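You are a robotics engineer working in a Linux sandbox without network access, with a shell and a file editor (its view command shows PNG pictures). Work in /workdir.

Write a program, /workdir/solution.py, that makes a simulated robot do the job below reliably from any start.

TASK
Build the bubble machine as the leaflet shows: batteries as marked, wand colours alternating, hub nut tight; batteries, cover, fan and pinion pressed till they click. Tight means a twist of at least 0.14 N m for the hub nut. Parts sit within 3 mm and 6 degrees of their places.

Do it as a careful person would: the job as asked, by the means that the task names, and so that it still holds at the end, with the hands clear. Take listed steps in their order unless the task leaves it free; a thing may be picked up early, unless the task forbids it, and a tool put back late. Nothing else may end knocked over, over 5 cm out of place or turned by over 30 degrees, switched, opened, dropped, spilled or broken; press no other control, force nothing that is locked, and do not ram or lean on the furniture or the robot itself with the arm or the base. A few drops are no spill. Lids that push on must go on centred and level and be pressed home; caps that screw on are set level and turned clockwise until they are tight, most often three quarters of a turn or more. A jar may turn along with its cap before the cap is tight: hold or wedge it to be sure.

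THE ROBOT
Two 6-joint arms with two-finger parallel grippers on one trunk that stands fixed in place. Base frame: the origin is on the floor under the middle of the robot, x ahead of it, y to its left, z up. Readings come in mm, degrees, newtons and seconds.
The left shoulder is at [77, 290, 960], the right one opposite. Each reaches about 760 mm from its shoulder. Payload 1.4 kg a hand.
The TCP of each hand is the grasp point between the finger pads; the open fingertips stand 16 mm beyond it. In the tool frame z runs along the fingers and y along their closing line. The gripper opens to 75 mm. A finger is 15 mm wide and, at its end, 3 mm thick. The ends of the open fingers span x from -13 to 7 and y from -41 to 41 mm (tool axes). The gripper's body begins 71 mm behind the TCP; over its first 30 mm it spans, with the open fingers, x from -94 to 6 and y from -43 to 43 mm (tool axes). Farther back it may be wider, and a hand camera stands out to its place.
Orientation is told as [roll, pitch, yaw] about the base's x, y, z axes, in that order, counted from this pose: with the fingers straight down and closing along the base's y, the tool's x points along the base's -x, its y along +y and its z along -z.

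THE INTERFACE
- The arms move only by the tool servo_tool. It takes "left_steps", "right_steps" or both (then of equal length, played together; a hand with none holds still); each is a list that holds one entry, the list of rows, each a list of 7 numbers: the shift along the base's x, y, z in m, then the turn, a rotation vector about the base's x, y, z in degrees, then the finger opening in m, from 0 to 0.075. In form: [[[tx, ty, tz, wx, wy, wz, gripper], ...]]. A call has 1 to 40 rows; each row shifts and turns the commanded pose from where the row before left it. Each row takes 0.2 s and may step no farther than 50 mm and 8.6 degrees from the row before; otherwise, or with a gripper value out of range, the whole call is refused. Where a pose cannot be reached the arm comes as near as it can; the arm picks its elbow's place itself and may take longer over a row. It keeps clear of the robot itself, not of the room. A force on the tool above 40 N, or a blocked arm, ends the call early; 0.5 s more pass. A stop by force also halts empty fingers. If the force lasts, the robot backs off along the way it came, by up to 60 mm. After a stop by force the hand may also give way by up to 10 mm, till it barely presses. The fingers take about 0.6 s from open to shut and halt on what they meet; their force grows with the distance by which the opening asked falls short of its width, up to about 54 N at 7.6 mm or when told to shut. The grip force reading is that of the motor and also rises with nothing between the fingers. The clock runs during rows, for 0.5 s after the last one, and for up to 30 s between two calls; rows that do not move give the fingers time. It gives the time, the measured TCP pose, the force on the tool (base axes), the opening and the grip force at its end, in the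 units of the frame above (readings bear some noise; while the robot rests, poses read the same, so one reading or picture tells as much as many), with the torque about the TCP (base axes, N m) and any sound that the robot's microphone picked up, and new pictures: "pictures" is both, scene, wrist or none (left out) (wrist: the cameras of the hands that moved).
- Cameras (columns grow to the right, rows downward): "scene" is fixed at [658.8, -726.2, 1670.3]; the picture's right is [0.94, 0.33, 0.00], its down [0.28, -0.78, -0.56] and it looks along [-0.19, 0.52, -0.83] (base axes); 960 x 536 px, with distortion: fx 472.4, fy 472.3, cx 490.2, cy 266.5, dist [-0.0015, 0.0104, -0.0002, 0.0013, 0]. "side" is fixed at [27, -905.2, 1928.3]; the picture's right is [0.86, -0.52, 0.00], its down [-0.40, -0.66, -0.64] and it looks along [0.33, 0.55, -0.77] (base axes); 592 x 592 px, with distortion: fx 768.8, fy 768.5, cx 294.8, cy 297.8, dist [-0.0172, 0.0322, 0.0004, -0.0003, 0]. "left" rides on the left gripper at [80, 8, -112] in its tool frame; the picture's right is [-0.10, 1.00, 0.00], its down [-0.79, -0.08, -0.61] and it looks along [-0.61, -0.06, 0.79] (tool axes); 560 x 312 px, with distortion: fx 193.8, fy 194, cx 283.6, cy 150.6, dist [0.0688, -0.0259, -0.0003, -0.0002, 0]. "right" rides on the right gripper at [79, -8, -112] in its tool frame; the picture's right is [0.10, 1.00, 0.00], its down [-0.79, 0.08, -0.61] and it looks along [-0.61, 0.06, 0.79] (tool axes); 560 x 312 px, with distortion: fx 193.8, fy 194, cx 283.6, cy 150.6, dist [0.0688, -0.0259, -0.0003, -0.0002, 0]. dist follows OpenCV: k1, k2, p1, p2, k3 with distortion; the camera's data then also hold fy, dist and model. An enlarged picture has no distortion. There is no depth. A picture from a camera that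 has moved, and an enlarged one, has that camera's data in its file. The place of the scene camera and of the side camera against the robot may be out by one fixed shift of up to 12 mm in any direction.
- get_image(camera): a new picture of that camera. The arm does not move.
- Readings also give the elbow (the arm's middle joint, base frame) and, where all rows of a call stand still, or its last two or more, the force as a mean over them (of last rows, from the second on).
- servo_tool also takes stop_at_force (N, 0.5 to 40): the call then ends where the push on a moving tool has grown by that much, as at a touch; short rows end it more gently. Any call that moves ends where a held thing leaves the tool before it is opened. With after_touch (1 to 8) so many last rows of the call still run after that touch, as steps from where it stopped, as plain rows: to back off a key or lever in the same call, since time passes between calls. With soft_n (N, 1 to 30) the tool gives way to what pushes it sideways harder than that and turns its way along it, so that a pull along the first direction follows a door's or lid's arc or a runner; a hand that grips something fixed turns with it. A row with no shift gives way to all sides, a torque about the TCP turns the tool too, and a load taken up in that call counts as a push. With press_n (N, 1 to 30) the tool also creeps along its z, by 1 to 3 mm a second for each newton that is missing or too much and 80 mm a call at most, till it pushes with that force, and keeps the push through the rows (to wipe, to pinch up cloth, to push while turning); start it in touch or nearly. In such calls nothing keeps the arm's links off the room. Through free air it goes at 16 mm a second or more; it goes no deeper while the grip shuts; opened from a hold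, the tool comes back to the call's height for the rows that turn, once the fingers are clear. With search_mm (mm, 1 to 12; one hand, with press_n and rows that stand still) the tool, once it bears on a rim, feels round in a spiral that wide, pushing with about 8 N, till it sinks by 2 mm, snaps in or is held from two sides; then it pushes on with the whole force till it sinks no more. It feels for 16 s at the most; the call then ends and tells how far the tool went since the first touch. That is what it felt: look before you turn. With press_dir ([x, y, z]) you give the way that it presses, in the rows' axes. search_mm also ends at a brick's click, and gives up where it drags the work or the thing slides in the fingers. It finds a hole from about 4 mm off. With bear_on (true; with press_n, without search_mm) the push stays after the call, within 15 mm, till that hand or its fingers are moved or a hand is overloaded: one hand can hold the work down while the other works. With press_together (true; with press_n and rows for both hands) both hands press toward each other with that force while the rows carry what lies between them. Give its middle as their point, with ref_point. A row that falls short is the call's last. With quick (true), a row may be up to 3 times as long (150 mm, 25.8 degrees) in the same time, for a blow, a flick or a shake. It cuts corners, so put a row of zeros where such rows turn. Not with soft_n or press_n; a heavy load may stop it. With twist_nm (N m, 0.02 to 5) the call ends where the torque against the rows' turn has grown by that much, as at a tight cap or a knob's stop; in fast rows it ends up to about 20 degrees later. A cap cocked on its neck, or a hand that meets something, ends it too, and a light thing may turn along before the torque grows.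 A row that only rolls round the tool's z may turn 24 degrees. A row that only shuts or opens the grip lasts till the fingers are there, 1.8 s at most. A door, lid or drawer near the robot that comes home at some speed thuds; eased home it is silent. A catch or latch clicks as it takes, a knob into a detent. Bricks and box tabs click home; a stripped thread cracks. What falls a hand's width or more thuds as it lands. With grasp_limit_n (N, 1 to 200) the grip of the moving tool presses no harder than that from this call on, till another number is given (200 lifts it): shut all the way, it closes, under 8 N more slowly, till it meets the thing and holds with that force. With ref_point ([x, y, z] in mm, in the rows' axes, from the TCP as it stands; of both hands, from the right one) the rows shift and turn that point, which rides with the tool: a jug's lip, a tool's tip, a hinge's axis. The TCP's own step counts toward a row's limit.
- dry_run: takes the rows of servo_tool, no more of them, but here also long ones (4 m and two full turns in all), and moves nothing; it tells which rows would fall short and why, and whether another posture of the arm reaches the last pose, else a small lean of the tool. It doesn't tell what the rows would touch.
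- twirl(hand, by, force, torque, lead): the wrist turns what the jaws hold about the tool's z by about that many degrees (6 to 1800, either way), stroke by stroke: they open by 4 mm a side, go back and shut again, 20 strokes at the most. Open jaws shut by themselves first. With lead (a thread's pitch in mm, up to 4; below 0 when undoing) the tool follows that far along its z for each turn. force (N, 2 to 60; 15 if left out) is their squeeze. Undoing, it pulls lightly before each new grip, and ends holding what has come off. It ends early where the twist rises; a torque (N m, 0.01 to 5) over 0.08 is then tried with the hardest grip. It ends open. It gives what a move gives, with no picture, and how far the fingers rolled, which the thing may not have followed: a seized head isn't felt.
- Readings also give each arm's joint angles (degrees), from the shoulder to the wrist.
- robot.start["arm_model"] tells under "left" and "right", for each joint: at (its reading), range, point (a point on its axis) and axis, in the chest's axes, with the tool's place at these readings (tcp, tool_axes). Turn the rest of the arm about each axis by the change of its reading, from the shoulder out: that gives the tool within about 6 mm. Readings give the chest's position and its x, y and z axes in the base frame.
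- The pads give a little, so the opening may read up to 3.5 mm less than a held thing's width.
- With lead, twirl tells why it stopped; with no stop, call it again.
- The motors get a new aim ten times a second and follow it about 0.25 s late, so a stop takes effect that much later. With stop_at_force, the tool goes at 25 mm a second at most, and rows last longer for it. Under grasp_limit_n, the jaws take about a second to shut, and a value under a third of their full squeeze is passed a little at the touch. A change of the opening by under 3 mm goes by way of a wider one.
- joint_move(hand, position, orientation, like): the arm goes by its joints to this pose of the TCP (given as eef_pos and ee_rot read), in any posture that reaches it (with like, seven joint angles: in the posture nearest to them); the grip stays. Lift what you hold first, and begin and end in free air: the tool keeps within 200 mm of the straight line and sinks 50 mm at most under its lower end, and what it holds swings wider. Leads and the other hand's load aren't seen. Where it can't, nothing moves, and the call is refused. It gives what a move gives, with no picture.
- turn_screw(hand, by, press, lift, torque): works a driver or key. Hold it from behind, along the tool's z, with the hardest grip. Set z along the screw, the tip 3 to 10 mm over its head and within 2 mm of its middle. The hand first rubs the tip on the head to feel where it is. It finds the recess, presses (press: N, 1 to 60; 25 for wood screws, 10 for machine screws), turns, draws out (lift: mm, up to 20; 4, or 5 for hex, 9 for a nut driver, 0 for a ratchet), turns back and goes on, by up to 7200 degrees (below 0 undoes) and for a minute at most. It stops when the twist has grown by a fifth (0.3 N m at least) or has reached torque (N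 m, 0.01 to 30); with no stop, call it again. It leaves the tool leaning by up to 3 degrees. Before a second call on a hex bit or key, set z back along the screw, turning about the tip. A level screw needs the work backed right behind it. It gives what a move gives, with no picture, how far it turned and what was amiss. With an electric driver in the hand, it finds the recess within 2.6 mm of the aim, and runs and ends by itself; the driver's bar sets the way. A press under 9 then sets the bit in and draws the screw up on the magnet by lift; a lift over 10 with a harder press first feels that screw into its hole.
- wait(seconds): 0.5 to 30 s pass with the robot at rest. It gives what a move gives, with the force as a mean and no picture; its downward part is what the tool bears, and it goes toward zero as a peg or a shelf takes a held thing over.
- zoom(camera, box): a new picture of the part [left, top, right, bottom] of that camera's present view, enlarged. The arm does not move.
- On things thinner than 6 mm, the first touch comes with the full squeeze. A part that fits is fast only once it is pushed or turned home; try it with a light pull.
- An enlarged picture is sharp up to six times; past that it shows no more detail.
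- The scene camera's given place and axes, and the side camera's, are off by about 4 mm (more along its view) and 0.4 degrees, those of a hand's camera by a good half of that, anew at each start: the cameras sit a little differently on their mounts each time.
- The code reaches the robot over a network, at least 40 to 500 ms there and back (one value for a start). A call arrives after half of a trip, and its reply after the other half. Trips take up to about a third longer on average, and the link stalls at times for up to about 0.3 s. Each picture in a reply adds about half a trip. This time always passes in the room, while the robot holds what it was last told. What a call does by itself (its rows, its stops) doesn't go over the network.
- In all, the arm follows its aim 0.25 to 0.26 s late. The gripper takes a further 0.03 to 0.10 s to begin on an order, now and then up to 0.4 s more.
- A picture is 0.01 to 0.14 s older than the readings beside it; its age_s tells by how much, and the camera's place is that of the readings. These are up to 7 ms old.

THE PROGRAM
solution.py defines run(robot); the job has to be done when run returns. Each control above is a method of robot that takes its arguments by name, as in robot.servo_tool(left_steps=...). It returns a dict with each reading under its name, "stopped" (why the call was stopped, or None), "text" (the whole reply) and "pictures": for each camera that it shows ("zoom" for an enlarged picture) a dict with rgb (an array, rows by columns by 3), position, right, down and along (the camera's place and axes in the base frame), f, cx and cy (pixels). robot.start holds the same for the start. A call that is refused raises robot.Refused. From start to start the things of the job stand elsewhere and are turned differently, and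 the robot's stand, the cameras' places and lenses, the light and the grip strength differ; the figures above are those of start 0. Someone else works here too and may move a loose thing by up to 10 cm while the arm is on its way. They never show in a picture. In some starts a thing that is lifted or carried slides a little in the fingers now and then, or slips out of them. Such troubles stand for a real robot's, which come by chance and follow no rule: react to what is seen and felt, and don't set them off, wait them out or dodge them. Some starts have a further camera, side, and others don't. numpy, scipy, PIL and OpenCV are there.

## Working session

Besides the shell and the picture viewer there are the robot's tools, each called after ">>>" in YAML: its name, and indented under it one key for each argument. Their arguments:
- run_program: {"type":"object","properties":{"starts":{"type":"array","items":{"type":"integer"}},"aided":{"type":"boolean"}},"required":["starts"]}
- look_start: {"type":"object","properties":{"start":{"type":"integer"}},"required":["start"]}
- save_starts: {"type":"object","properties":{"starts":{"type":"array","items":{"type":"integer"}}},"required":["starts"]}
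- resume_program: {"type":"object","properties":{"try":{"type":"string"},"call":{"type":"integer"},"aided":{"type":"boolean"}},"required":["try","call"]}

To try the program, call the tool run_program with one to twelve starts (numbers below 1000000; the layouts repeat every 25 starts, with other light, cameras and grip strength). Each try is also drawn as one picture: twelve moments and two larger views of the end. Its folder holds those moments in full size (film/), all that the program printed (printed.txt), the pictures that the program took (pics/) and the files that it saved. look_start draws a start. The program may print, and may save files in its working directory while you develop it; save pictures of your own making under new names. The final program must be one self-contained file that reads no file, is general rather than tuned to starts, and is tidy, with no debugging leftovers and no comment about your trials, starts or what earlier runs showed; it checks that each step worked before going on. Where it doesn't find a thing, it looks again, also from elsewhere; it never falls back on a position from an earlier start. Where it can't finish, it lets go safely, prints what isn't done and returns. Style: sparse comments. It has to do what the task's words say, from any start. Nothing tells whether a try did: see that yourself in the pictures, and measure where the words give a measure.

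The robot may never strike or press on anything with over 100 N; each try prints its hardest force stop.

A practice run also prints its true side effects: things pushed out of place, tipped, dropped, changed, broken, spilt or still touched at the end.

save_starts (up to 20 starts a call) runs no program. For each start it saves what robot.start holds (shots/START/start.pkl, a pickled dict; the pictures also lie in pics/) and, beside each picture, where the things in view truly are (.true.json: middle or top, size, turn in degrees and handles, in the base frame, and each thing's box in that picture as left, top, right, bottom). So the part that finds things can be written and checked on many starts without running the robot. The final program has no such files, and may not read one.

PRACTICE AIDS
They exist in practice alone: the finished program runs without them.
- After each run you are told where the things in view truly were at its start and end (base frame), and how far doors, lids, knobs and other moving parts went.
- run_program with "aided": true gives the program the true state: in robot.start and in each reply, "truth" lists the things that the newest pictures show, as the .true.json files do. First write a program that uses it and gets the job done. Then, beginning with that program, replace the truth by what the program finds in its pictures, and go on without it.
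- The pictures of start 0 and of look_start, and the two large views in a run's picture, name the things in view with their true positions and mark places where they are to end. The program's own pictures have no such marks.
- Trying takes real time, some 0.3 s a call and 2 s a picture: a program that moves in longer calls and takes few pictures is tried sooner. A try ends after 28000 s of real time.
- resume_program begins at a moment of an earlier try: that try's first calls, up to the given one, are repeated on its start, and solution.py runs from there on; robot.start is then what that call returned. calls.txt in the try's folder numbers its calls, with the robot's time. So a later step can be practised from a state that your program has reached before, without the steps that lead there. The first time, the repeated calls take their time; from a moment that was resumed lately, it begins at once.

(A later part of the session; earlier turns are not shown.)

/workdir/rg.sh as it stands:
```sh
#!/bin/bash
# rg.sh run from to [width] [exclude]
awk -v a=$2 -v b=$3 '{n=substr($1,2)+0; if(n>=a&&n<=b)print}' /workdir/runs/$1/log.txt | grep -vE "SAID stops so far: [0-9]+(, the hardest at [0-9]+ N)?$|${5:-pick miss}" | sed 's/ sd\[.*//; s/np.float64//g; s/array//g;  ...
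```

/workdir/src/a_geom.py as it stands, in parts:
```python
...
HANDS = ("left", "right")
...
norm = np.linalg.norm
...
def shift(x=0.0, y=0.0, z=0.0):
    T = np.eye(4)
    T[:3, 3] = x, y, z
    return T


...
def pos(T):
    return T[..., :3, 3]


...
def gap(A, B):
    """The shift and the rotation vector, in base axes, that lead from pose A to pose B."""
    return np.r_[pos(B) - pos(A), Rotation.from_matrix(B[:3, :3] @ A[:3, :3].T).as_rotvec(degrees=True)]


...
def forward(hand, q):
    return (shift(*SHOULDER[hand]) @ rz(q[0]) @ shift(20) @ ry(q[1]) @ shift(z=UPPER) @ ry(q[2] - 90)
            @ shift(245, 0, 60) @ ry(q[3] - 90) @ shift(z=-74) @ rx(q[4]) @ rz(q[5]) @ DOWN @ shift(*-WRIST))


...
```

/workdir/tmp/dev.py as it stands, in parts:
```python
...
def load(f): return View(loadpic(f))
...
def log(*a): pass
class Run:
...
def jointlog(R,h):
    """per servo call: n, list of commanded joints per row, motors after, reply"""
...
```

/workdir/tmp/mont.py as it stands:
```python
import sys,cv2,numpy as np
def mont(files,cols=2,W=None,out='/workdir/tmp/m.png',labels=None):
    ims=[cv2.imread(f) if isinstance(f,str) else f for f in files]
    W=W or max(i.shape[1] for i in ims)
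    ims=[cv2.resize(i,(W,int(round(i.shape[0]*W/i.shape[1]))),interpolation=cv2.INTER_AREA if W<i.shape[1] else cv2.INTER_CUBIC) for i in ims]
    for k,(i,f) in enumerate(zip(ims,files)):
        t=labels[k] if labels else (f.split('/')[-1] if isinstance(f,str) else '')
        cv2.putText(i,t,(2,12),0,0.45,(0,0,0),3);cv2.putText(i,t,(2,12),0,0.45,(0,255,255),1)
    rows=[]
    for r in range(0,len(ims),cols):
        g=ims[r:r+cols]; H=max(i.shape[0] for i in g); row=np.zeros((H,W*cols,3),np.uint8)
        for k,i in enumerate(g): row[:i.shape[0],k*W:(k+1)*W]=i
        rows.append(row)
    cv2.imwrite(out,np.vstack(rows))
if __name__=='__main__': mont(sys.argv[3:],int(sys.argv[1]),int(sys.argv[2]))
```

```bash
cd /workdir/tmp && cat > q1.py <<'E'
from dev import *
for d in sorted(glob.glob('/workdir/runs/021_*')):
    L=pickle.load(open(d+'/log.pkl','rb'))
    C=L['calls']
    for i,(n,name,k,r) in enumerate(C):
        if 'out of reach' in r.get('text',''):
            prev=[c for c in C[:i] if 'left_joint angles' in c[3]][-1]
            pl=[c for c in C[:i] if 'left_steps' in c[2]][-1]
            print(d[-8:],n,prev[3]['left_joint angles'],prev[3]['left_eef_pos'],'last left move',pl[0],'rows',(np.array(k['left_steps'][0])[:3,:6]*[1e3,1e3,1e3,1,1,1]).round(1).tolist())
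E
python q1.py; sed -n 70,110p dev.py
```

```text
_start11 1179 [24.3, 45.8, 0.0, 40.2, 84.5, 70.0, -69.5] [485.1, 88.0, 977.3] last left move 1174 rows [[6.8, 3.6, 7.2, 0.8, -0.3, -1.5], [-2.8, -1.9, 0.3, -0.0, -0.3, 0.4], [-2.2, 0.9, 0.1, -0.2, -0.3, 1.0]]
_start11 1282 [24.7, 45.5, 0.0, 40.5, 84.5, 70.6, -68.7] [482.7, 87.3, 977.8] last left move 1277 rows [[6.3, 6.2, 7.7, 0.9, -0.1, -0.6], [-0.6, 1.7, 0.1, -0.4, -0.2, 0.8], [-1.6, 0.6, 0.1, -0.5, -0.2, 0.8]]
_start11 1392 [24.7, 46.4, 0.0, 39.3, 84.9, 70.5, -68.4] [484.7, 86.1, 976.7] last left move 1387 rows [[8.0, 3.0, 6.1, 0.9, 0.2, -0.7], [-0.4, 2.3, 0.3, -0.4, -0.1, 0.7], [-1.8, 0.7, 0.4, -0.3, -0.2, 0.6]]
1_start3 1230 [16.2, 43.6, 0.0, 45.1, 86.0, 69.4, -80.0] [497.3, 154.2, 972.0] last left move 1226 rows [[17.6, -0.3, -6.1, -0.2, 0.7, -4.9], [-0.1, 0.0, 0.1, -0.2, -0.5, -0.0], [-0.0, 0.0, 0.1, -0.2, -0.5, -0.0]]
1_start3 1383 [17.6, 41.3, 0.0, 47.7, 84.7, 70.4, -77.2] [489.7, 148.2, 977.7] last left move 1379 rows [[11.6, 7.8, -1.1, 2.7, 0.7, -1.6], [0.9, 4.9, 0.4, 0.1, -0.0, 1.2], [-0.1, 8.6, 0.6, 0.3, 0.3, 1.9]]
1_start8 1161 [21.8, 60.5, 0.0, 23.5, 74.6, 68.9, -71.4] [575.2, 71.1, 943.1] last left move 1157 rows [[28.0, -1.0, 0.5, -1.6, -4.9, 0.2], [28.1, -0.9, 0.5, -1.6, -4.9, 0.2], [0.9, 5.3, 1.1, 0.0, 0.2, 1.0]]
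1_start9 2377 [28.5, 39.4, 0.0, 50.2, 78.9, 72.6, -66.8] [462.6, 68.9, 982.2] last left move 2373 rows [[18.8, 13.1, 3.5, 4.0, 0.3, -1.0], [2.4, 4.7, 0.6, -0.0, -0.2, 1.1], [1.5, 8.9, 0.7, 0.2, 0.2, 1.8]]
def log(*a): pass
class Run:
    def __init__(s,name):
        s.dir=glob.glob(f'/workdir/runs/{name}')[0]; s.L=pickle.load(open(s.dir+'/log.pkl','rb'))
        s.files=dict(zip([c[0] for c in s.L['calls'] if c[1] in('zoom','get_image')][::-1],piclist(s.dir)[::-1]))
    def pic(s,n): return load(s.files[n])
    def shape(s,k): return FINGERS if k[0]=='fingers' else (KN[k[0]].detail if k[1] else KN[k[0]].shape)
    def fit(s,i):
        r=s.L['fits'][i]; V=[]
        for n,T,b in r['views']:
            v=s.pic(n); v.T=T; v.blind=cv2.imdecode(b,0); V.append(v)
        f=Fit(V,[(s.shape(k),T) for k,T in r['bodies']],r['frame'],np.ones(6),[(s.shape(k),T) for k,T in r['blockers']]); f.prior=r['prior']; f.d=r['d']; f.score=r['score']; return f
    def show(s,i,**k):
        f=s.fit(i); out=[draw(v,f.placed(),f.blockers,**k) for v in f.views]
        for im in out: cv2.putText(im,str(i),(5,im.shape[0]//12),0,im.shape[0]/400,(255,255,255),max(1,im.shape[0]//250))
        return out
    def state(s,n=None): return pickle.loads(s.L['states'][n or max(s.L['states'])])
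def jointlog(R,h):
    """per servo call: n, list of commanded joints per row, motors after, reply"""
    n=int(R.dir.split('start')[1]); st=R.L.get('start') or pickle.load(open(f'/workdir/shots/{n}/start.pkl','rb'))
    T=readpose(st,h); out=[]
    for k,name,a,r in R.L['calls']:
        if name=='servo_tool' and h+'_steps' in a:
            Q=[]
            for row in a[h+'_steps'][0]:
                T=moved(T,np.r_[np.array(row[:3])*1000,row[3:6]]); Q.append(joints(h,T))
            out.append((k,np.array(Q),joints(h,readpose(r,h)),r))
            if r['stopped']: T=readpose(r,h)
    return out
def canon(h,q):
    s=1 if h=='right' else -1
    return np.array([s*q[0],q[1],q[3],q[4],-s*(q[5]-90),-s*q[6]])
ff=lambda v:' '.join(f'{x:6.2f}' for x in v)
def obs(R,name,tags=('measure',),sigma=(2,2,1.5,.4,.4,0)):
    o=[]
    for i,r in enumerate(R.L['fits']):
        if r['tag'] in tags and r['bodies'][0][0][0]==name:
            f=R.fit(i); o.append(dict(views=f.views,T=f.placed()[0][1],sigma=sigma))
    return o
```

```bash
cd /workdir/tmp && cat > q2.py <<'E'
from dev import *
for name,a,b in (('021_start11',1165,1182),('021_start8',1150,1163)):
    R=Run(name)
    for h in HANDS:
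        for k,Q,m,r in jointlog(R,h):
            if a<=k<=b: print(name,h[0],k,len(Q),'first',Q[0].round(1),'last',Q[-1].round(1),'mot',m.round(1),r[h+'_ft_force'],[l[:90] for l in r['text'].split('\n') if not l.startswith(('t:','left_','right_','chest','stops'))])
E
python q2.py | cut -c1-260; cd ..; ./rg.sh 021_start8 1148 1165
```

```text
021_start11 l 1174 30 first [ 49.1   3.1  98.7  76.1  -1.4 -13.6] last [-24.8  40.6  49.9  78.1 -20.2 -66.2] mot [-24.2  45.7  40.5  84.4 -20.1 -69.4] [-2.2, 1.1, -0.3] ["left joints allow a turn about the tool's z of: [40.0, -10.0]"]
021_start11 l 1179 7 first [-24.3  43.9  42.3  83.2 -19.7 -68.4] last [-24.8  38.9  51.   77.6 -19.3 -65.4] mot [-24.1  48.   35.2  85.8 -20.  -70.7] [-4.7, 1.7, -1.4] ['left hand out of reach, approached as far as the arm can: row 1 (row 1: joint 4 at its end
021_start11 l 1182 36 first [-24.8  37.9  51.4  76.6 -19.  -65. ] last [ 54.4  -1.7 102.7  75.5   1.9 -10.9] mot [ 50.6   0.8 100.5  75.9   0.4 -11.8] [0.4, 0.1, -0.1] ["left joints allow a turn about the tool's z of: [110.0, -140.0]"]
021_start11 r 1166 40 first [21.8 43.6 77.7 61.  15.7 72.1] last [ 22.6  43.9  75.9  62.7 -12.9 -79.9] mot [21.7 41.5 75.8 62.2 16.5 76. ] [0.6, -0.9, 0.8] ["right joints allow a turn about the tool's z of: [200.0, -40.0]", 'stopped in row 3 (right hand): the 
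021_start11 r 1167 3 first [21.9 44.5 78.1 61.3 15.7 72.9] last [21.9 44.5 78.1 61.3 15.7 72.9] mot [21.9 41.6 75.9 62.  16.1 74.8] [1.2, -0.6, 11.1] ["right joints allow a turn about the tool's z of: [200.0, -40.0]"]
021_start11 r 1168 3 first [21.2 44.4 78.3 61.  16.8 71.8] last [21.2 44.4 78.3 61.  16.8 71.8] mot [21.6 41.6 75.8 62.  16.3 74.6] [0.4, -0.4, 11.2] ["right joints allow a turn about the tool's z of: [200.0, -40.0]"]
021_start11 r 1169 3 first [21.2 44.3 78.4 60.7 15.6 70.8] last [21.2 44.3 78.4 60.7 15.6 70.8] mot [21.6 41.4 76.2 61.6 16.1 74.1] [1.1, 0.8, 11.4] ["right joints allow a turn about the tool's z of: [200.0, -40.0]"]
021_start11 r 1170 3 first [21.8 41.2 76.2 61.4 16.1 73.6] last [21.8 41.2 76.2 61.4 16.1 73.6] mot [21.8 41.3 76.2 61.5 16.2 74.3] [0.1, -0.4, 1.1] ["right joints allow a turn about the tool's z of: [200.0, -40.0]"]
021_start11 r 1171 2 first [21.8 41.2 76.2 61.4 16.1 73.6] last [21.8 41.2 76.2 61.4 16.1 73.6] mot [21.7 41.4 76.2 61.8 16.1 74.1] [-3.3, -0.8, 0.3] ["right joints allow a turn about the tool's z of: [200.0, -40.0]"]
021_start11 r 1172 4 first [21.7 40.  74.9 63.1 16.  73.6] last [21.6 39.3 72.6 66.2 16.  73.6] mot [21.7 40.2 73.2 66.1 16.  74.2] [-0.2, -0.8, -0.7] ["right joints allow a turn about the tool's z of: [200.0, -40.0]"]
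021_start11 r 1173 20 first [21.8 39.  74.1 65.3 15.2 72.5] last [ 21.2  20.8 102.6  40.2   0.8  -3.9] mot [ 21.3  21.8 101.8  40.7   1.3  -3. ] [1.1, -0.2, -0.6] ["right joints allow a turn about the tool's z of: [120.0, -120.0]"]
021_start11 r 1178 10 first [ 22.1  22.5 101.1  41.2   0.3  -5.3] last [ 27.2  25.   97.2  45.8  -9.3 -37.5] mot [ 26.7  24.7  97.4  45.6  -8.5 -36.2] [-1.0, -1.5, 0.1] ["right joints allow a turn about the tool's z of: [80.0, -160.0]"]
021_start8 l 1157 31 first [ 45.3   0.2 101.8  74.   -0.8  -9.9] last [-22.8  53.5  33.6  80.9 -20.6 -68.8] mot [-21.8  60.9  22.6  75.1 -21.1 -71.5] [-1.5, 0.7, -1.6] ["left joints allow a turn about the tool's z of: [40.0, 0.0]"]
021_start8 l 1161 33 first [-21.8  56.2  29.1  77.8 -20.4 -69.7] last [ 47.1  -1.6 103.   73.4   0.6  -8.2] mot [-21.5  63.6  24.7  75.3 -21.1 -72.4] [-17.1, 5.9, -7.7] ['left hand out of reach, approached as far as the arm can: row 2 (row 2: joint 4 at its en
021_start8 r 1150 40 first [25.5 57.6 53.1 67.6 16.4 73.5] last [ 26.2  57.3  51.6  68.8 -12.2 -78.6] mot [25.5 55.2 50.8 69.4 16.7 77. ] [-3.0, -1.0, 0.6] ["right joints allow a turn about the tool's z of: [40.0, -40.0]", 'stopped in row 3 (right hand): the t
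021_start8 r 1151 3 first [25.2 58.7 53.4 68.  17.2 74.3] last [25.2 58.7 53.4 68.  17.2 74.3] mot [25.3 55.5 50.8 69.  16.8 76. ] [0.1, -0.2, 11.2] ["right joints allow a turn about the tool's z of: [60.0, -40.0]"]
021_start8 r 1152 3 first [25.2 58.6 53.6 67.6 17.1 73.3] last [25.2 58.6 53.6 67.6 17.1 73.3] mot [25.3 55.4 50.9 68.8 16.7 75.4] [-0.4, -0.2, 11.7] ["right joints allow a turn about the tool's z of: [60.0, -40.0]"]
021_start8 r 1153 3 first [25.4 55.  51.1 68.5 16.7 75.2] last [25.4 55.  51.1 68.5 16.7 75.2] mot [25.4 55.2 50.8 69.1 16.6 75.7] [-3.6, -1.8, 1.5] ["right joints allow a turn about the tool's z of: [50.0, -40.0]"]
021_start8 r 1154 2 first [25.4 55.  51.1 68.5 16.7 75.2] last [25.4 55.  51.1 68.5 16.7 75.2] mot [25.5 55.2 51.  68.5 16.6 75.5] [3.2, 2.1, 1.0] ["right joints allow a turn about the tool's z of: [50.0, -40.0]"]
021_start8 r 1155 4 first [25.3 53.7 49.  70.3 16.6 75.3] last [25.2 55.4 45.1 74.2 16.6 75.3] mot [25.3 54.9 45.4 73.9 16.7 75.5] [-4.6, -1.3, -0.8] ["right joints allow a turn about the tool's z of: [30.0, -40.0]"]
021_start8 r 1156 20 first [25.3 53.3 46.8 72.4 16.2 74.3] last [24.1 29.9 87.3 41.3  2.2 -1.6] mot [24.2 30.9 86.9 41.5  2.7 -1.1] [1.7, -0.5, 0.5] ["right joints allow a turn about the tool's z of: [120.0, -120.0]"]
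021_start8 r 1163 27 first [23.7 29.5 88.  42.2  2.6 -1. ] last [-50.9   1.5 100.4  76.4   1.7   7. ] mot [-50.6   2.  100.4  75.8   1.7   7. ] [-0.1, 0.4, 1.1] ["right joints allow a turn about the tool's z of: [130.0, -110.0]"]
1148 STROKE 28.3 41
1149 locate right 1 #604 0.68 n187 d[-0.0 0.0 0.0 -0. -0.0 0. ]
1150 SAID stopped in row 3 (right hand): the torque grew by the amount asked; the commanded pose is now the measured one
1151 creep 159.3 1 0.2 28.30
1152 creep 159.3 2 0.3 28.30
1159 locate right 3 #605 0.37 n912 d[-1.7 -2.3 6.6 0.4 -1.3 0.26]
1159 locate right 9 #606 0.37 n919 d[-2.5 -1.6 6.0 0.0 -1.8 0.22]
1159 wheel #607 0.33 n2503 d[-0.3 0.7 -0.7 -0. 0. -0.03]
1159 locate right 1 #608 0.32 n3484 d[-0.2 1.4 -0.1 -0.5 -0.0 -0.18]
1159 locate right 9 #609 0.36 n3456 d[1.7 2.2 -0.2 -0.8 1.1 -0.17]
1160 locate left 3 #610 0.15 n1559 d[1.0 5.9 3.5 -0.3 -0.6 1.2 ]
1160 locate left 9 #611 0.56 n1814 d[10.6 -1. 13.5 -0.6 -0.9 -0.31]
1160 free #612 0.46 n251 d[-0.9 0.0 0.3 -0.9 -1.8 8.33]
1160 RESULT hub nut [-0.1 -0.8 0.3 -0.9 -1.8 0. ] #613 0.37 n237 d[-0.1 -0.8 0. 0. 0. 0. ]
1161 SAID left hand out of reach, approached as far as the arm can: row 2 (row 2: joint 4 at its end (1 is at the shoulder); short
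```

```bash
cd /workdir/tmp && cat > q3.py <<'E'
from dev import *
for d in sorted(glob.glob('/workdir/runs/021_*')):
    R=Run(os.path.basename(d))
    for h in HANDS:
        for k,Q,m,r in jointlog(R,h):
            if 'out of reach' in r['text']: break
            e=Q[-1]-m
            if abs(e).max()>2.6 and norm(r[h+'_ft_force'])<3 and len(Q)>6 and not r['stopped']:
                o=HANDS[h=='left']
                print(d[-7:],h[0],k,Q[-1].round(),'err',e.round(1),gap(forward(h,Q[-1]),forward(h,m)).round(),'tcp',np.round(r[h+'_eef_pos']),'oth',np.round(r[o+'_eef_pos']))
E
python q3.py | sed 's/  */ /g; s/\. / /g; s/\.\]/]/g' | cut -c1-200 > q3.txt; wc -l q3.txt; head -40 q3.txt
```

```text
73 q3.txt
_start1 l 1249 [-22 19 83 63 -18 -53] err [-1.6 -1.4 1.2 -0.9 1.1 3 ] [ 7 7 -3 -0 0 -1] tcp [425 141 971] oth [ 419 -112 874]
start10 l 44 [-53 71 23 76 11 42] err [-0.2 1.6 -3 1.8 0.5 0.3] [ 1 1 1 -0 0 -0] tcp [ 385 -119 847] oth [ 209 -492 993]
start10 l 1406 [-35 30 68 65 -13 -37] err [-1.8 -1.9 2.2 -1.4 1 3.4] [11 8 -3 0 0 -2] tcp [426 47 972] oth [ 409 -194 883]
start10 l 1414 [ 49 -0 102 79 2 -6] err [ 1.4 -2.8 1.3 1.7 1.5 1.2] [16 4 -8 -1 -1 -3] tcp [217 480 986] oth [ 407 -163 882]
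start10 l 1432 [-35 30 68 65 -13 -37] err [-2.2 -2.7 2.8 -1.6 1.6 4.3] [14 9 -7 0 1 -2] tcp [428 47 969] oth [ 409 -195 882]
start10 l 1440 [ 49 -0 102 79 2 -6] err [ 1.8 -3.4 1.6 2 1.8 1.4] [20 5 -9 -1 -2 -3] tcp [220 481 985] oth [ 407 -164 882]
start10 l 1458 [-35 30 68 65 -13 -37] err [-2.6 -3.7 4.1 -2 1.9 5.2] [19 9 -8 -0 0 -3] tcp [433 47 968] oth [ 409 -195 882]
start10 l 1466 [ 49 -0 102 79 2 -5] err [ 2.1 -4.2 2.3 2.1 2.1 1.7] [ 24 6 -10 -1 -2 -4] tcp [222 482 984] oth [ 407 -164 882]
start10 l 1483 [-35 30 68 65 -13 -37] err [-3.1 -4 4.5 -2.4 2.2 6.7] [21 12 -8 -0 0 -4] tcp [436 50 968] oth [ 409 -196 882]
start10 l 1491 [ 49 -0 102 79 2 -5] err [ 2.4 -5 3 2.1 2.5 2.2] [ 28 8 -10 -2 -2 -4] tcp [225 483 984] oth [ 406 -163 882]
start10 l 1510 [-35 29 68 65 -13 -37] err [-3.5 -5.7 7.1 -3.7 2.7 7.5] [27 11 -9 -0 1 -4] tcp [440 48 968] oth [ 409 -196 883]
start10 l 1518 [ 49 -0 102 79 2 -5] err [ 2.6 -5.6 3.3 2.5 2.8 2.5] [ 31 9 -12 -2 -2 -5] tcp [227 484 982] oth [ 406 -164 882]
start10 l 1536 [-35 29 68 65 -13 -36] err [-4 -6.1 7.5 -3.9 2.9 8.8] [ 30 13 -10 -0 0 -5] tcp [444 50 966] oth [ 408 -194 883]
start10 l 1544 [ 49 -1 102 79 2 -5] err [ 2.8 -6.1 3.6 2.8 3.2 2.9] [ 34 10 -13 -2 -2 -6] tcp [229 484 981] oth [ 406 -162 882]
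start10 l 1562 [-35 29 68 65 -13 -36] err [-4.3 -7 8.6 -4.4 3.3 9.8] [ 33 14 -11 -0 1 -6] tcp [447 51 965] oth [ 407 -194 881]
start10 l 1570 [ 49 -1 102 80 3 -5] err [ 3.1 -6.5 3.6 3.1 3.5 2.9] [ 36 10 -15 -2 -3 -6] tcp [231 484 980] oth [ 406 -162 882]
start10 l 1595 [ 50 -1 102 80 3 -5] err [ 3.1 -7 3.8 3.3 3.8 3.2] [ 38 10 -16 -3 -3 -6] tcp [232 484 978] oth [ 406 -163 883]
start10 l 1613 [-35 29 68 65 -13 -36] err [-4.8 -7.9 9.4 -4.9 3.9 10.9] [ 36 16 -15 -0 1 -6] tcp [450 52 962] oth [ 408 -195 881]
start10 l 1621 [ 50 -1 103 80 3 -5] err [ 3.3 -7.5 4.1 3.6 4.3 3.4] [ 41 11 -18 -3 -3 -7] tcp [234 485 977] oth [ 406 -163 883]
start10 l 1637 [-35 29 68 65 -13 -36] err [-5.2 -9.3 11.5 -6 4.4 11.7] [ 40 15 -16 -0 1 -7] tcp [453 52 961] oth [ 408 -194 882]
start10 l 1641 [ 50 -1 103 80 3 -5] err [ 3.4 -8.1 4.5 3.4 4.7 3.7] [ 43 11 -18 -3 -3 -7] tcp [234 485 976] oth [ 408 -195 882]
start11 l 1119 [-25 41 50 78 -20 -66] err [-0.6 -2.2 4.3 -2.9 0 1.2] [ 5 3 2 0 0 -1] tcp [482 90 977] oth [ 407 -152 878]
start11 l 1147 [-25 41 50 78 -20 -66] err [-0.5 -3.9 7.5 -4.8 0.1 2.1] [ 7 2 2 0 0 -1] tcp [484 88 978] oth [ 408 -153 878]
start11 l 1152 [-25 39 51 78 -19 -65] err [-0.5 -5.7 8.6 -5.8 0.6 3.2] [ 7 0 -6 1 2 -3] tcp [483 89 977] oth [ 404 -125 875]
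start11 l 1174 [-25 41 50 78 -20 -66] err [-0.6 -5.1 9.4 -6.2 -0.1 3.2] [ 8 3 1 1 0 -2] tcp [485 88 977] oth [ 409 -157 876]
start13 r 68 [ 12 48 111 -22 -3 0] err [ 0.2 0.7 1.6 3.7 -0.2 -0.3] [27 3 24 1 -6 0] tcp [ 572 -206 750] oth [239 483 995]
start19 l 129 [-16 75 23 38 -3 2] err [-0.2 -1.8 4.7 -2.2 0.2 0.3] [ 3 1 6 -0 -1 -0] tcp [696 109 854] oth [ 224 -481 991]
start19 l 145 [-14 61 98 -36 -5 -64] err [0.7 0.1 1.3 2.7 0.6 0.6] [ 13 -12 18 -1 -4 -1] tcp [648 172 748] oth [ 223 -480 991]
start19 l 157 [-14 60 99 -35 -5 -64] err [ 0.5 -0 1.3 2.6 0.9 0.7] [ 13 -11 17 -1 -4 -2] tcp [647 174 748] oth [ 223 -480 991]
start19 l 175 [-16 79 24 31 -3 2] err [-0.1 -1 3.4 -2 -0.2 0.2] [ 3 2 7 0 -1 0] tcp [706 106 821] oth [ 223 -480 992]
start19 l 189 [-16 72 28 34 -3 2] err [-0.2 -2.9 3.5 -2.1 0.3 0.3] [ -1 2 -13 0 1 -0] tcp [696 110 845] oth [ 222 -480 992]
start19 l 196 [-15 75 21 53 -3 1] err [-0.1 2.6 -4.2 2.2 0.3 -0.2] [ 0 0 6 -1 -1 0] tcp [648 128 846] oth [ 222 -480 992]
start19 l 205 [-14 63 95 -34 -5 -64] err [ 0.6 -0 1.6 2.8 0.8 0.6] [ 14 -12 19 -1 -4 -2] tcp [660 170 748] oth [ 222 -480 992]
start19 l 217 [-14 62 96 -35 -5 -64] err [0.6 0 1 3.1 0.6 0.4] [ 12 -11 17 -1 -4 -1] tcp [655 173 748] oth [ 222 -480 992]
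start19 l 225 [-16 72 29 33 -3 2] err [-0.1 -2.7 2.2 -1.6 0.2 0.2] [ -3 2 -19 1 2 -0] tcp [696 111 840] oth [ 222 -480 992]
start19 l 265 [-14 61 97 -35 -5 -64] err [ 0.7 -0.1 1.2 2.6 0.4 0.7] [ 12 -11 15 -1 -4 -1] tcp [652 175 748] oth [ 222 -480 992]
_start3 l 1110 [-25 39 59 70 -19 -67] err [-1.3 -1.8 3 -2 0.8 2.4] [ 8 7 -0 -0 0 -1] tcp [488 92 948] oth [ 416 -112 878]
_start3 l 1115 [-18 35 57 79 -19 -74] err [-0.7 -4 4.1 -2.2 1.3 2.7] [ 8 -0 -11 -1 1 -2] tcp [488 151 972] oth [406 -82 877]
_start3 l 1138 [-22 18 83 62 -17 -54] err [-1.5 -1.8 2.1 -1.8 1 3.2] [ 7 7 -2 0 1 -2] tcp [431 143 978] oth [ 417 -110 877]
_start3 l 1163 [-22 18 83 62 -17 -54] err [-2 -3 3.4 -2.3 1.5 4.5] [12 7 -4 -0 1 -3] tcp [436 143 976] oth [ 417 -111 877]
```

```bash
cd /workdir/tmp && cat > q4.py <<'E'
from dev import *
for name in sys.argv[2:]:
  R=Run(name); h=sys.argv[1]; out=[]
  for k,Q,m,r in jointlog(R,h):
    if len(Q)>12 and norm(r[h+'_ft_force'])<3:
        g=gap(forward(h,Q[-1]),forward(h,m))
        out.append(f"{k}{'P' if abs(r[h+'_eef_pos'][1])>470 and r[h+'_eef_pos'][2]>970 else ''}:{np.round(Q[-1]-m,1).tolist()}".replace(' ',''))
  print(name,' '.join([o for o in out if 'P' in o][:22])); print()
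E
python q4.py left 021_start10 021_start11;python q4.py right 021_start10;  cd ..; ./rg.sh 021_start10 1385 1445 120 | grep -v locate
```

```text
021_start10 1P:[0.5,-0.4,0.1,0.5,-0.2,-0.3] 53P:[0.2,-0.6,0.4,0.4,-0.3,-0.2] 164P:[0.4,-0.6,0.4,0.4,-0.6,-0.4] 279P:[0.4,-0.6,0.6,0.0,0.1,-0.3] 327P:[0.3,-0.5,0.4,0.3,0.5,0.5] 372P:[0.5,-0.3,-0.7,0.5,0.1,0.1] 448P:[0.2,-0.4,0.3,0.1,-0.2,-0.1] 504P:[0.3,-0.5,0.3,0.5,0.4,0.5] 756P:[0.3,-0.6,0.4,0.3,-0.3,-0.6] 891P:[0.4,-0.9,0.8,0.0,0.2,0.3] 919P:[0.1,-0.9,0.5,0.3,-0.4,-0.3] 1130P:[0.4,-0.7,0.5,0.3,0.2,0.1] 1334P:[0.6,-1.4,0.8,0.7,0.6,0.6] 1359P:[0.8,-2.1,1.2,1.0,0.9,0.9] 1388P:[1.0,-2.3,1.1,1.4,1.2,1.1] 1414P:[1.4,-2.8,1.3,1.7,1.5,1.2] 1440P:[1.8,-3.4,1.6,2.0,1.8,1.4] 1466P:[2.1,-4.2,2.3,2.1,2.1,1.7] 1491P:[2.4,-5.0,3.0,2.1,2.5,2.2] 1518P:[2.6,-5.6,3.3,2.5,2.8,2.5] 1544P:[2.8,-6.1,3.6,2.8,3.2,2.9] 1570P:[3.1,-6.5,3.6,3.1,3.5,2.9]

021_start11 1P:[0.1,-0.4,0.2,-0.1,-0.4,-0.1] 53P:[0.6,-0.6,-0.4,0.4,-0.4,-0.5] 163P:[0.1,-0.7,0.8,0.0,0.3,0.5] 199P:[0.4,-0.5,0.5,0.4,0.2,0.2] 312P:[0.3,-0.4,0.4,0.3,0.1,0.1] 338P:[0.3,-0.8,0.7,0.2,0.4,0.6] 458P:[0.3,-0.3,0.5,0.3,0.1,0.3] 649P:[0.4,-0.6,0.4,0.2,-0.4,-0.3] 788P:[0.4,-0.5,0.2,0.3,0.3,0.4] 885P:[0.3,-0.8,0.7,0.2,0.4,0.3] 1103P:[0.5,-1.1,0.9,-0.0,0.9,0.5] 1128P:[0.6,-1.5,1.3,-0.4,1.4,1.1] 1156P:[0.7,-2.0,1.7,-0.7,1.8,1.7] 1182P:[3.9,-2.5,2.2,-0.4,1.5,1.0] 1207P:[4.3,-3.4,3.0,-0.7,1.8,1.1] 1233P:[4.3,-3.6,3.4,-1.1,2.3,1.7] 1260P:[4.2,-4.3,3.8,-1.6,2.7,2.3] 1285P:[7.7,-3.4,2.8,-1.7,2.2,1.9] 1314P:[7.9,-4.0,3.3,-2.0,2.6,2.1] 1342P:[8.0,-4.3,3.5,-2.2,3.1,2.5] 1368P:[8.2,-5.0,3.9,-2.6,3.5,3.0] 1395P:[10.8,-4.8,3.4,-3.1,3.2,2.9]

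021_start10 2P:[-0.5,-0.6,0.4,0.1,0.3,0.4] 35P:[-0.2,-0.5,-0.8,0.5,0.1,0.1] 89P:[-0.3,-0.7,0.5,0.3,-0.4,-0.4] 127P:[-0.1,-0.4,0.3,0.3,-0.3,-0.7] 248P:[-0.6,-0.6,0.4,0.4,0.3,0.5] 360P:[-0.5,-0.7,0.6,0.3,0.4,0.4] 420P:[-0.5,-0.3,0.0,0.3,0.3,0.5] 918P:[-0.3,-1.0,0.6,0.2,0.6,0.7] 1642P:[-0.3,-0.5,-0.9,0.7,-0.3,-0.3]

1386 wheel #793 0.40 n2383 d[-0.6 0.4 -0.2 0. -0. -0.1 ]
1387 free #798 0.62 n395 d[-0.0 0.1 0.9 0.4 -0.1 4.55]
1387 RESULT hub nut [0.4 1.0 0.9 0.4 -0.1 0. ] #799 0.38 n338 d[0.4 1.0 0. 0. -0. 0. ]
1390 base #800 0.41 n1478 d[-0.8 1.1 -0.5 0.7 0.0 0.38]
1396 STROKE 28.4 41
1398 SAID stopped in row 3 (right hand): the torque grew by the amount asked; the commanded pose is now the measured one
1399 creep 158.3 1 0.1 28.40
1400 creep 158.3 2 0.2 28.40
1401 creep 158.3 3 0.2 28.40
1408 wheel #805 0.37 n2460 d[0.7 -0.2 -1.3 0. 0. 0.11]
1409 free #810 0.59 n399 d[0.0 0.2 0.9 0.5 0.0 2.95]
1409 RESULT hub nut [-0.1 1.1 0.9 0.5 0.0 -0.0] #811 0.33 n343 d[-0.1 1.1 0. 0. -0. -0.01]
1412 wheel #813 0.40 n2370 d[-0.5 0.1 -0.4 0. 0. -0.07]
1413 free #818 0.61 n403 d[-0.0 0.2 0.8 0.4 -0.0 4.94]
1413 RESULT hub nut [0.4 0.9 0.8 0.4 -0.0 -0. ] #819 0.38 n348 d[0.4 0.9 0. 0. -0. -0. ]
1416 base #820 0.40 n1473 d[-0.5 1.0 -0.7 0.6 0.0 0.28]
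1422 STROKE 28.6 41
1424 SAID stopped in row 3 (right hand): the torque grew by the amount asked; the commanded pose is now the measured one
1425 creep 158.4 1 0.1 28.40
1426 creep 158.4 2 0.3 28.40
1427 creep 158.4 3 0.4 28.40
1434 wheel #825 0.37 n2446 d[0.7 -0.1 -1.3 0. 0. 0.07]
1435 free #830 0.60 n400 d[-0.0 0.3 0.8 0.4 0.1 1.35]
1435 RESULT hub nut [-0.1 1.1 0.8 0.4 0.1 -0.0] #831 0.33 n344 d[-0.1 1.1 0. 0. -0. -0.01]
1438 wheel #833 0.39 n2364 d[-0.5 0.3 -0.3 0. 0. -0.11]
1439 free #838 0.61 n401 d[-0.0 0.2 0.8 0.4 -0.0 4.47]
1439 RESULT hub nut [0.4 1.0 0.8 0.4 -0.0 -0. ] #839 0.37 n346 d[0.4 1.0 0. 0. -0. -0. ]
1442 base #840 0.41 n1477 d[-0.3 1.3 -0.3 0.7 -0. 0.27]
```

```bash
cd /workdir/tmp && cat > q5.py <<'E'
from dev import *
rows=[]
for d in sorted(glob.glob('/workdir/runs/021_*')):
  R=Run(os.path.basename(d))
  for h in HANDS:
    prev=None; acc=[]
    for k,Q,m,r in jointlog(R,h):
        if 'out of reach' in r['text']: break
        if r['stopped']: prev=None
        acc.append(Q)
        if abs(r[h+'_eef_pos'][1])>470 and r[h+'_eef_pos'][2]>965 and r[h+'_eef_pos'][0]<260 and len(Q)>3:
            e=Q[-1]-m; A=np.vstack(acc); acc=[]
            if prev is not None:
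                P=np.array([forward(h,q) for q in A]); cam=pos(P@shift(80,0,-112))
                rows.append((abs(e-prev)[:3].sum(),d[-7:],h[0],k,(e-prev).round(1),A.min(0).round(),A.max(0).round(),pos(P)[:,0].min().round(),cam[cam[:,0].argmin()].round(), abs(e).max()))
            prev=e
big=[r for r in rows if r[-1]>1.25]; seen=set()
for r in big:
    if r[1] in seen: continue
    seen.add(r[1]); print(*r[1:-1])
print('---- clean with J4 high'); n=0
for r in rows:
    if r[-1]<0.9 and r[6][3]>=85 and n<12: print(*r[1:-1]); n+=1
print('---- clean with J1 low'); n=0
for r in rows:
    if r[-1]<0.9 and r[2]=='l' and r[5][0]<-20 and n<6: print(*r[1:-1]); n+=1
E
python q5.py | sed 's/  */ /g; s/\. / /g; s/\.\]/]/g'
```

```text
_start1 l 1231 [ 0.1 -0.3 0 0.5 0.4 0.6] [-22 5 83 63 -18 -55] [47 19 97 78 0 -7] 229.0 [ 167 435 1103]
start10 l 1334 [ 0.2 -0.7 0.4 0.4 0.4 0.5] [-35 0 67 65 -13 -38] [ 49 30 102 79 2 -6] 203.0 [ 148 421 1106]
start11 l 1128 [ 0.1 -0.4 0.4 -0.4 0.5 0.6] [-25 1 46 76 -20 -67] [ 51 42 101 81 1 -12] 207.0 [ 142 440 1100]
_start3 l 1119 [ 0.2 -0.3 0 -0.1 0.2 0.5] [-25 5 54 70 -20 -76] [ 48 39 96 81 2 -10] 228.0 [ 163 451 1100]
_start7 l 1118 [-0.5 -1.1 0 0.6 -0.1 0.4] [-39 0 72 44 -19 -64] [ 52 27 103 77 1 -10] 197.0 [ 131 448 1106]
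_start8 l 1137 [ 0 -0.4 0.1 0.4 0.5 0.4] [-23 -2 27 65 -21 -70] [ 47 57 103 81 1 -8] 216.0 [ 150 423 1098]
_start9 l 2221 [-0.1 -0.4 0.1 -0.1 0.4 0.6] [-28 -2 61 70 -18 -63] [ 49 32 103 75 2 -11] 204.0 [ 139 432 1101]
---- clean with J4 high
_start5 r 288 [-0.2 -0.2 -0.1 0.5 0.4 0.6] [-46 -5 25 20 -42 -82] [ 52 75 123 85 18 56] 226.0 [ 168 -436 1109]
---- clean with J1 low
_start1 l 46 [-0.2 -0 -1.2 1.3 0.1 0.2] [-46 3 59 12 -6 -37] [ 47 51 113 78 9 37] 226.0 [ 164 430 1102]
_start1 l 296 [ 0.1 0.3 0.9 -0.3 0.4 0.3] [-51 -11 45 -18 -21 -92] [ 46 64 151 78 36 76] 231.0 [ 168 435 1104]
_start1 l 413 [-0.3 -0.1 -0.2 -0.1 -0.3 -0.1] [-44 3 45 3 -15 -41] [ 46 59 120 78 2 3] 228.0 [ 165 436 1103]
_start1 l 784 [ 0.1 0.1 -0.6 -0.3 -0.6 -0.8] [-46 5 96 49 -20 -63] [ 46 16 100 78 0 -0] 232.0 [ 168 438 1106]
_start1 l 882 [-0.2 -0.3 0.7 0.3 0.5 0.7] [-49 3 49 -4 -21 -58] [ 47 54 136 78 0 -7] 229.0 [ 166 436 1103]
_start1 l 942 [-0.1 -0 0.1 -0.1 -0.6 -0.4] [-52 5 55 22 -14 -40] [46 51 99 78 7 16] 231.0 [ 166 437 1103]
```

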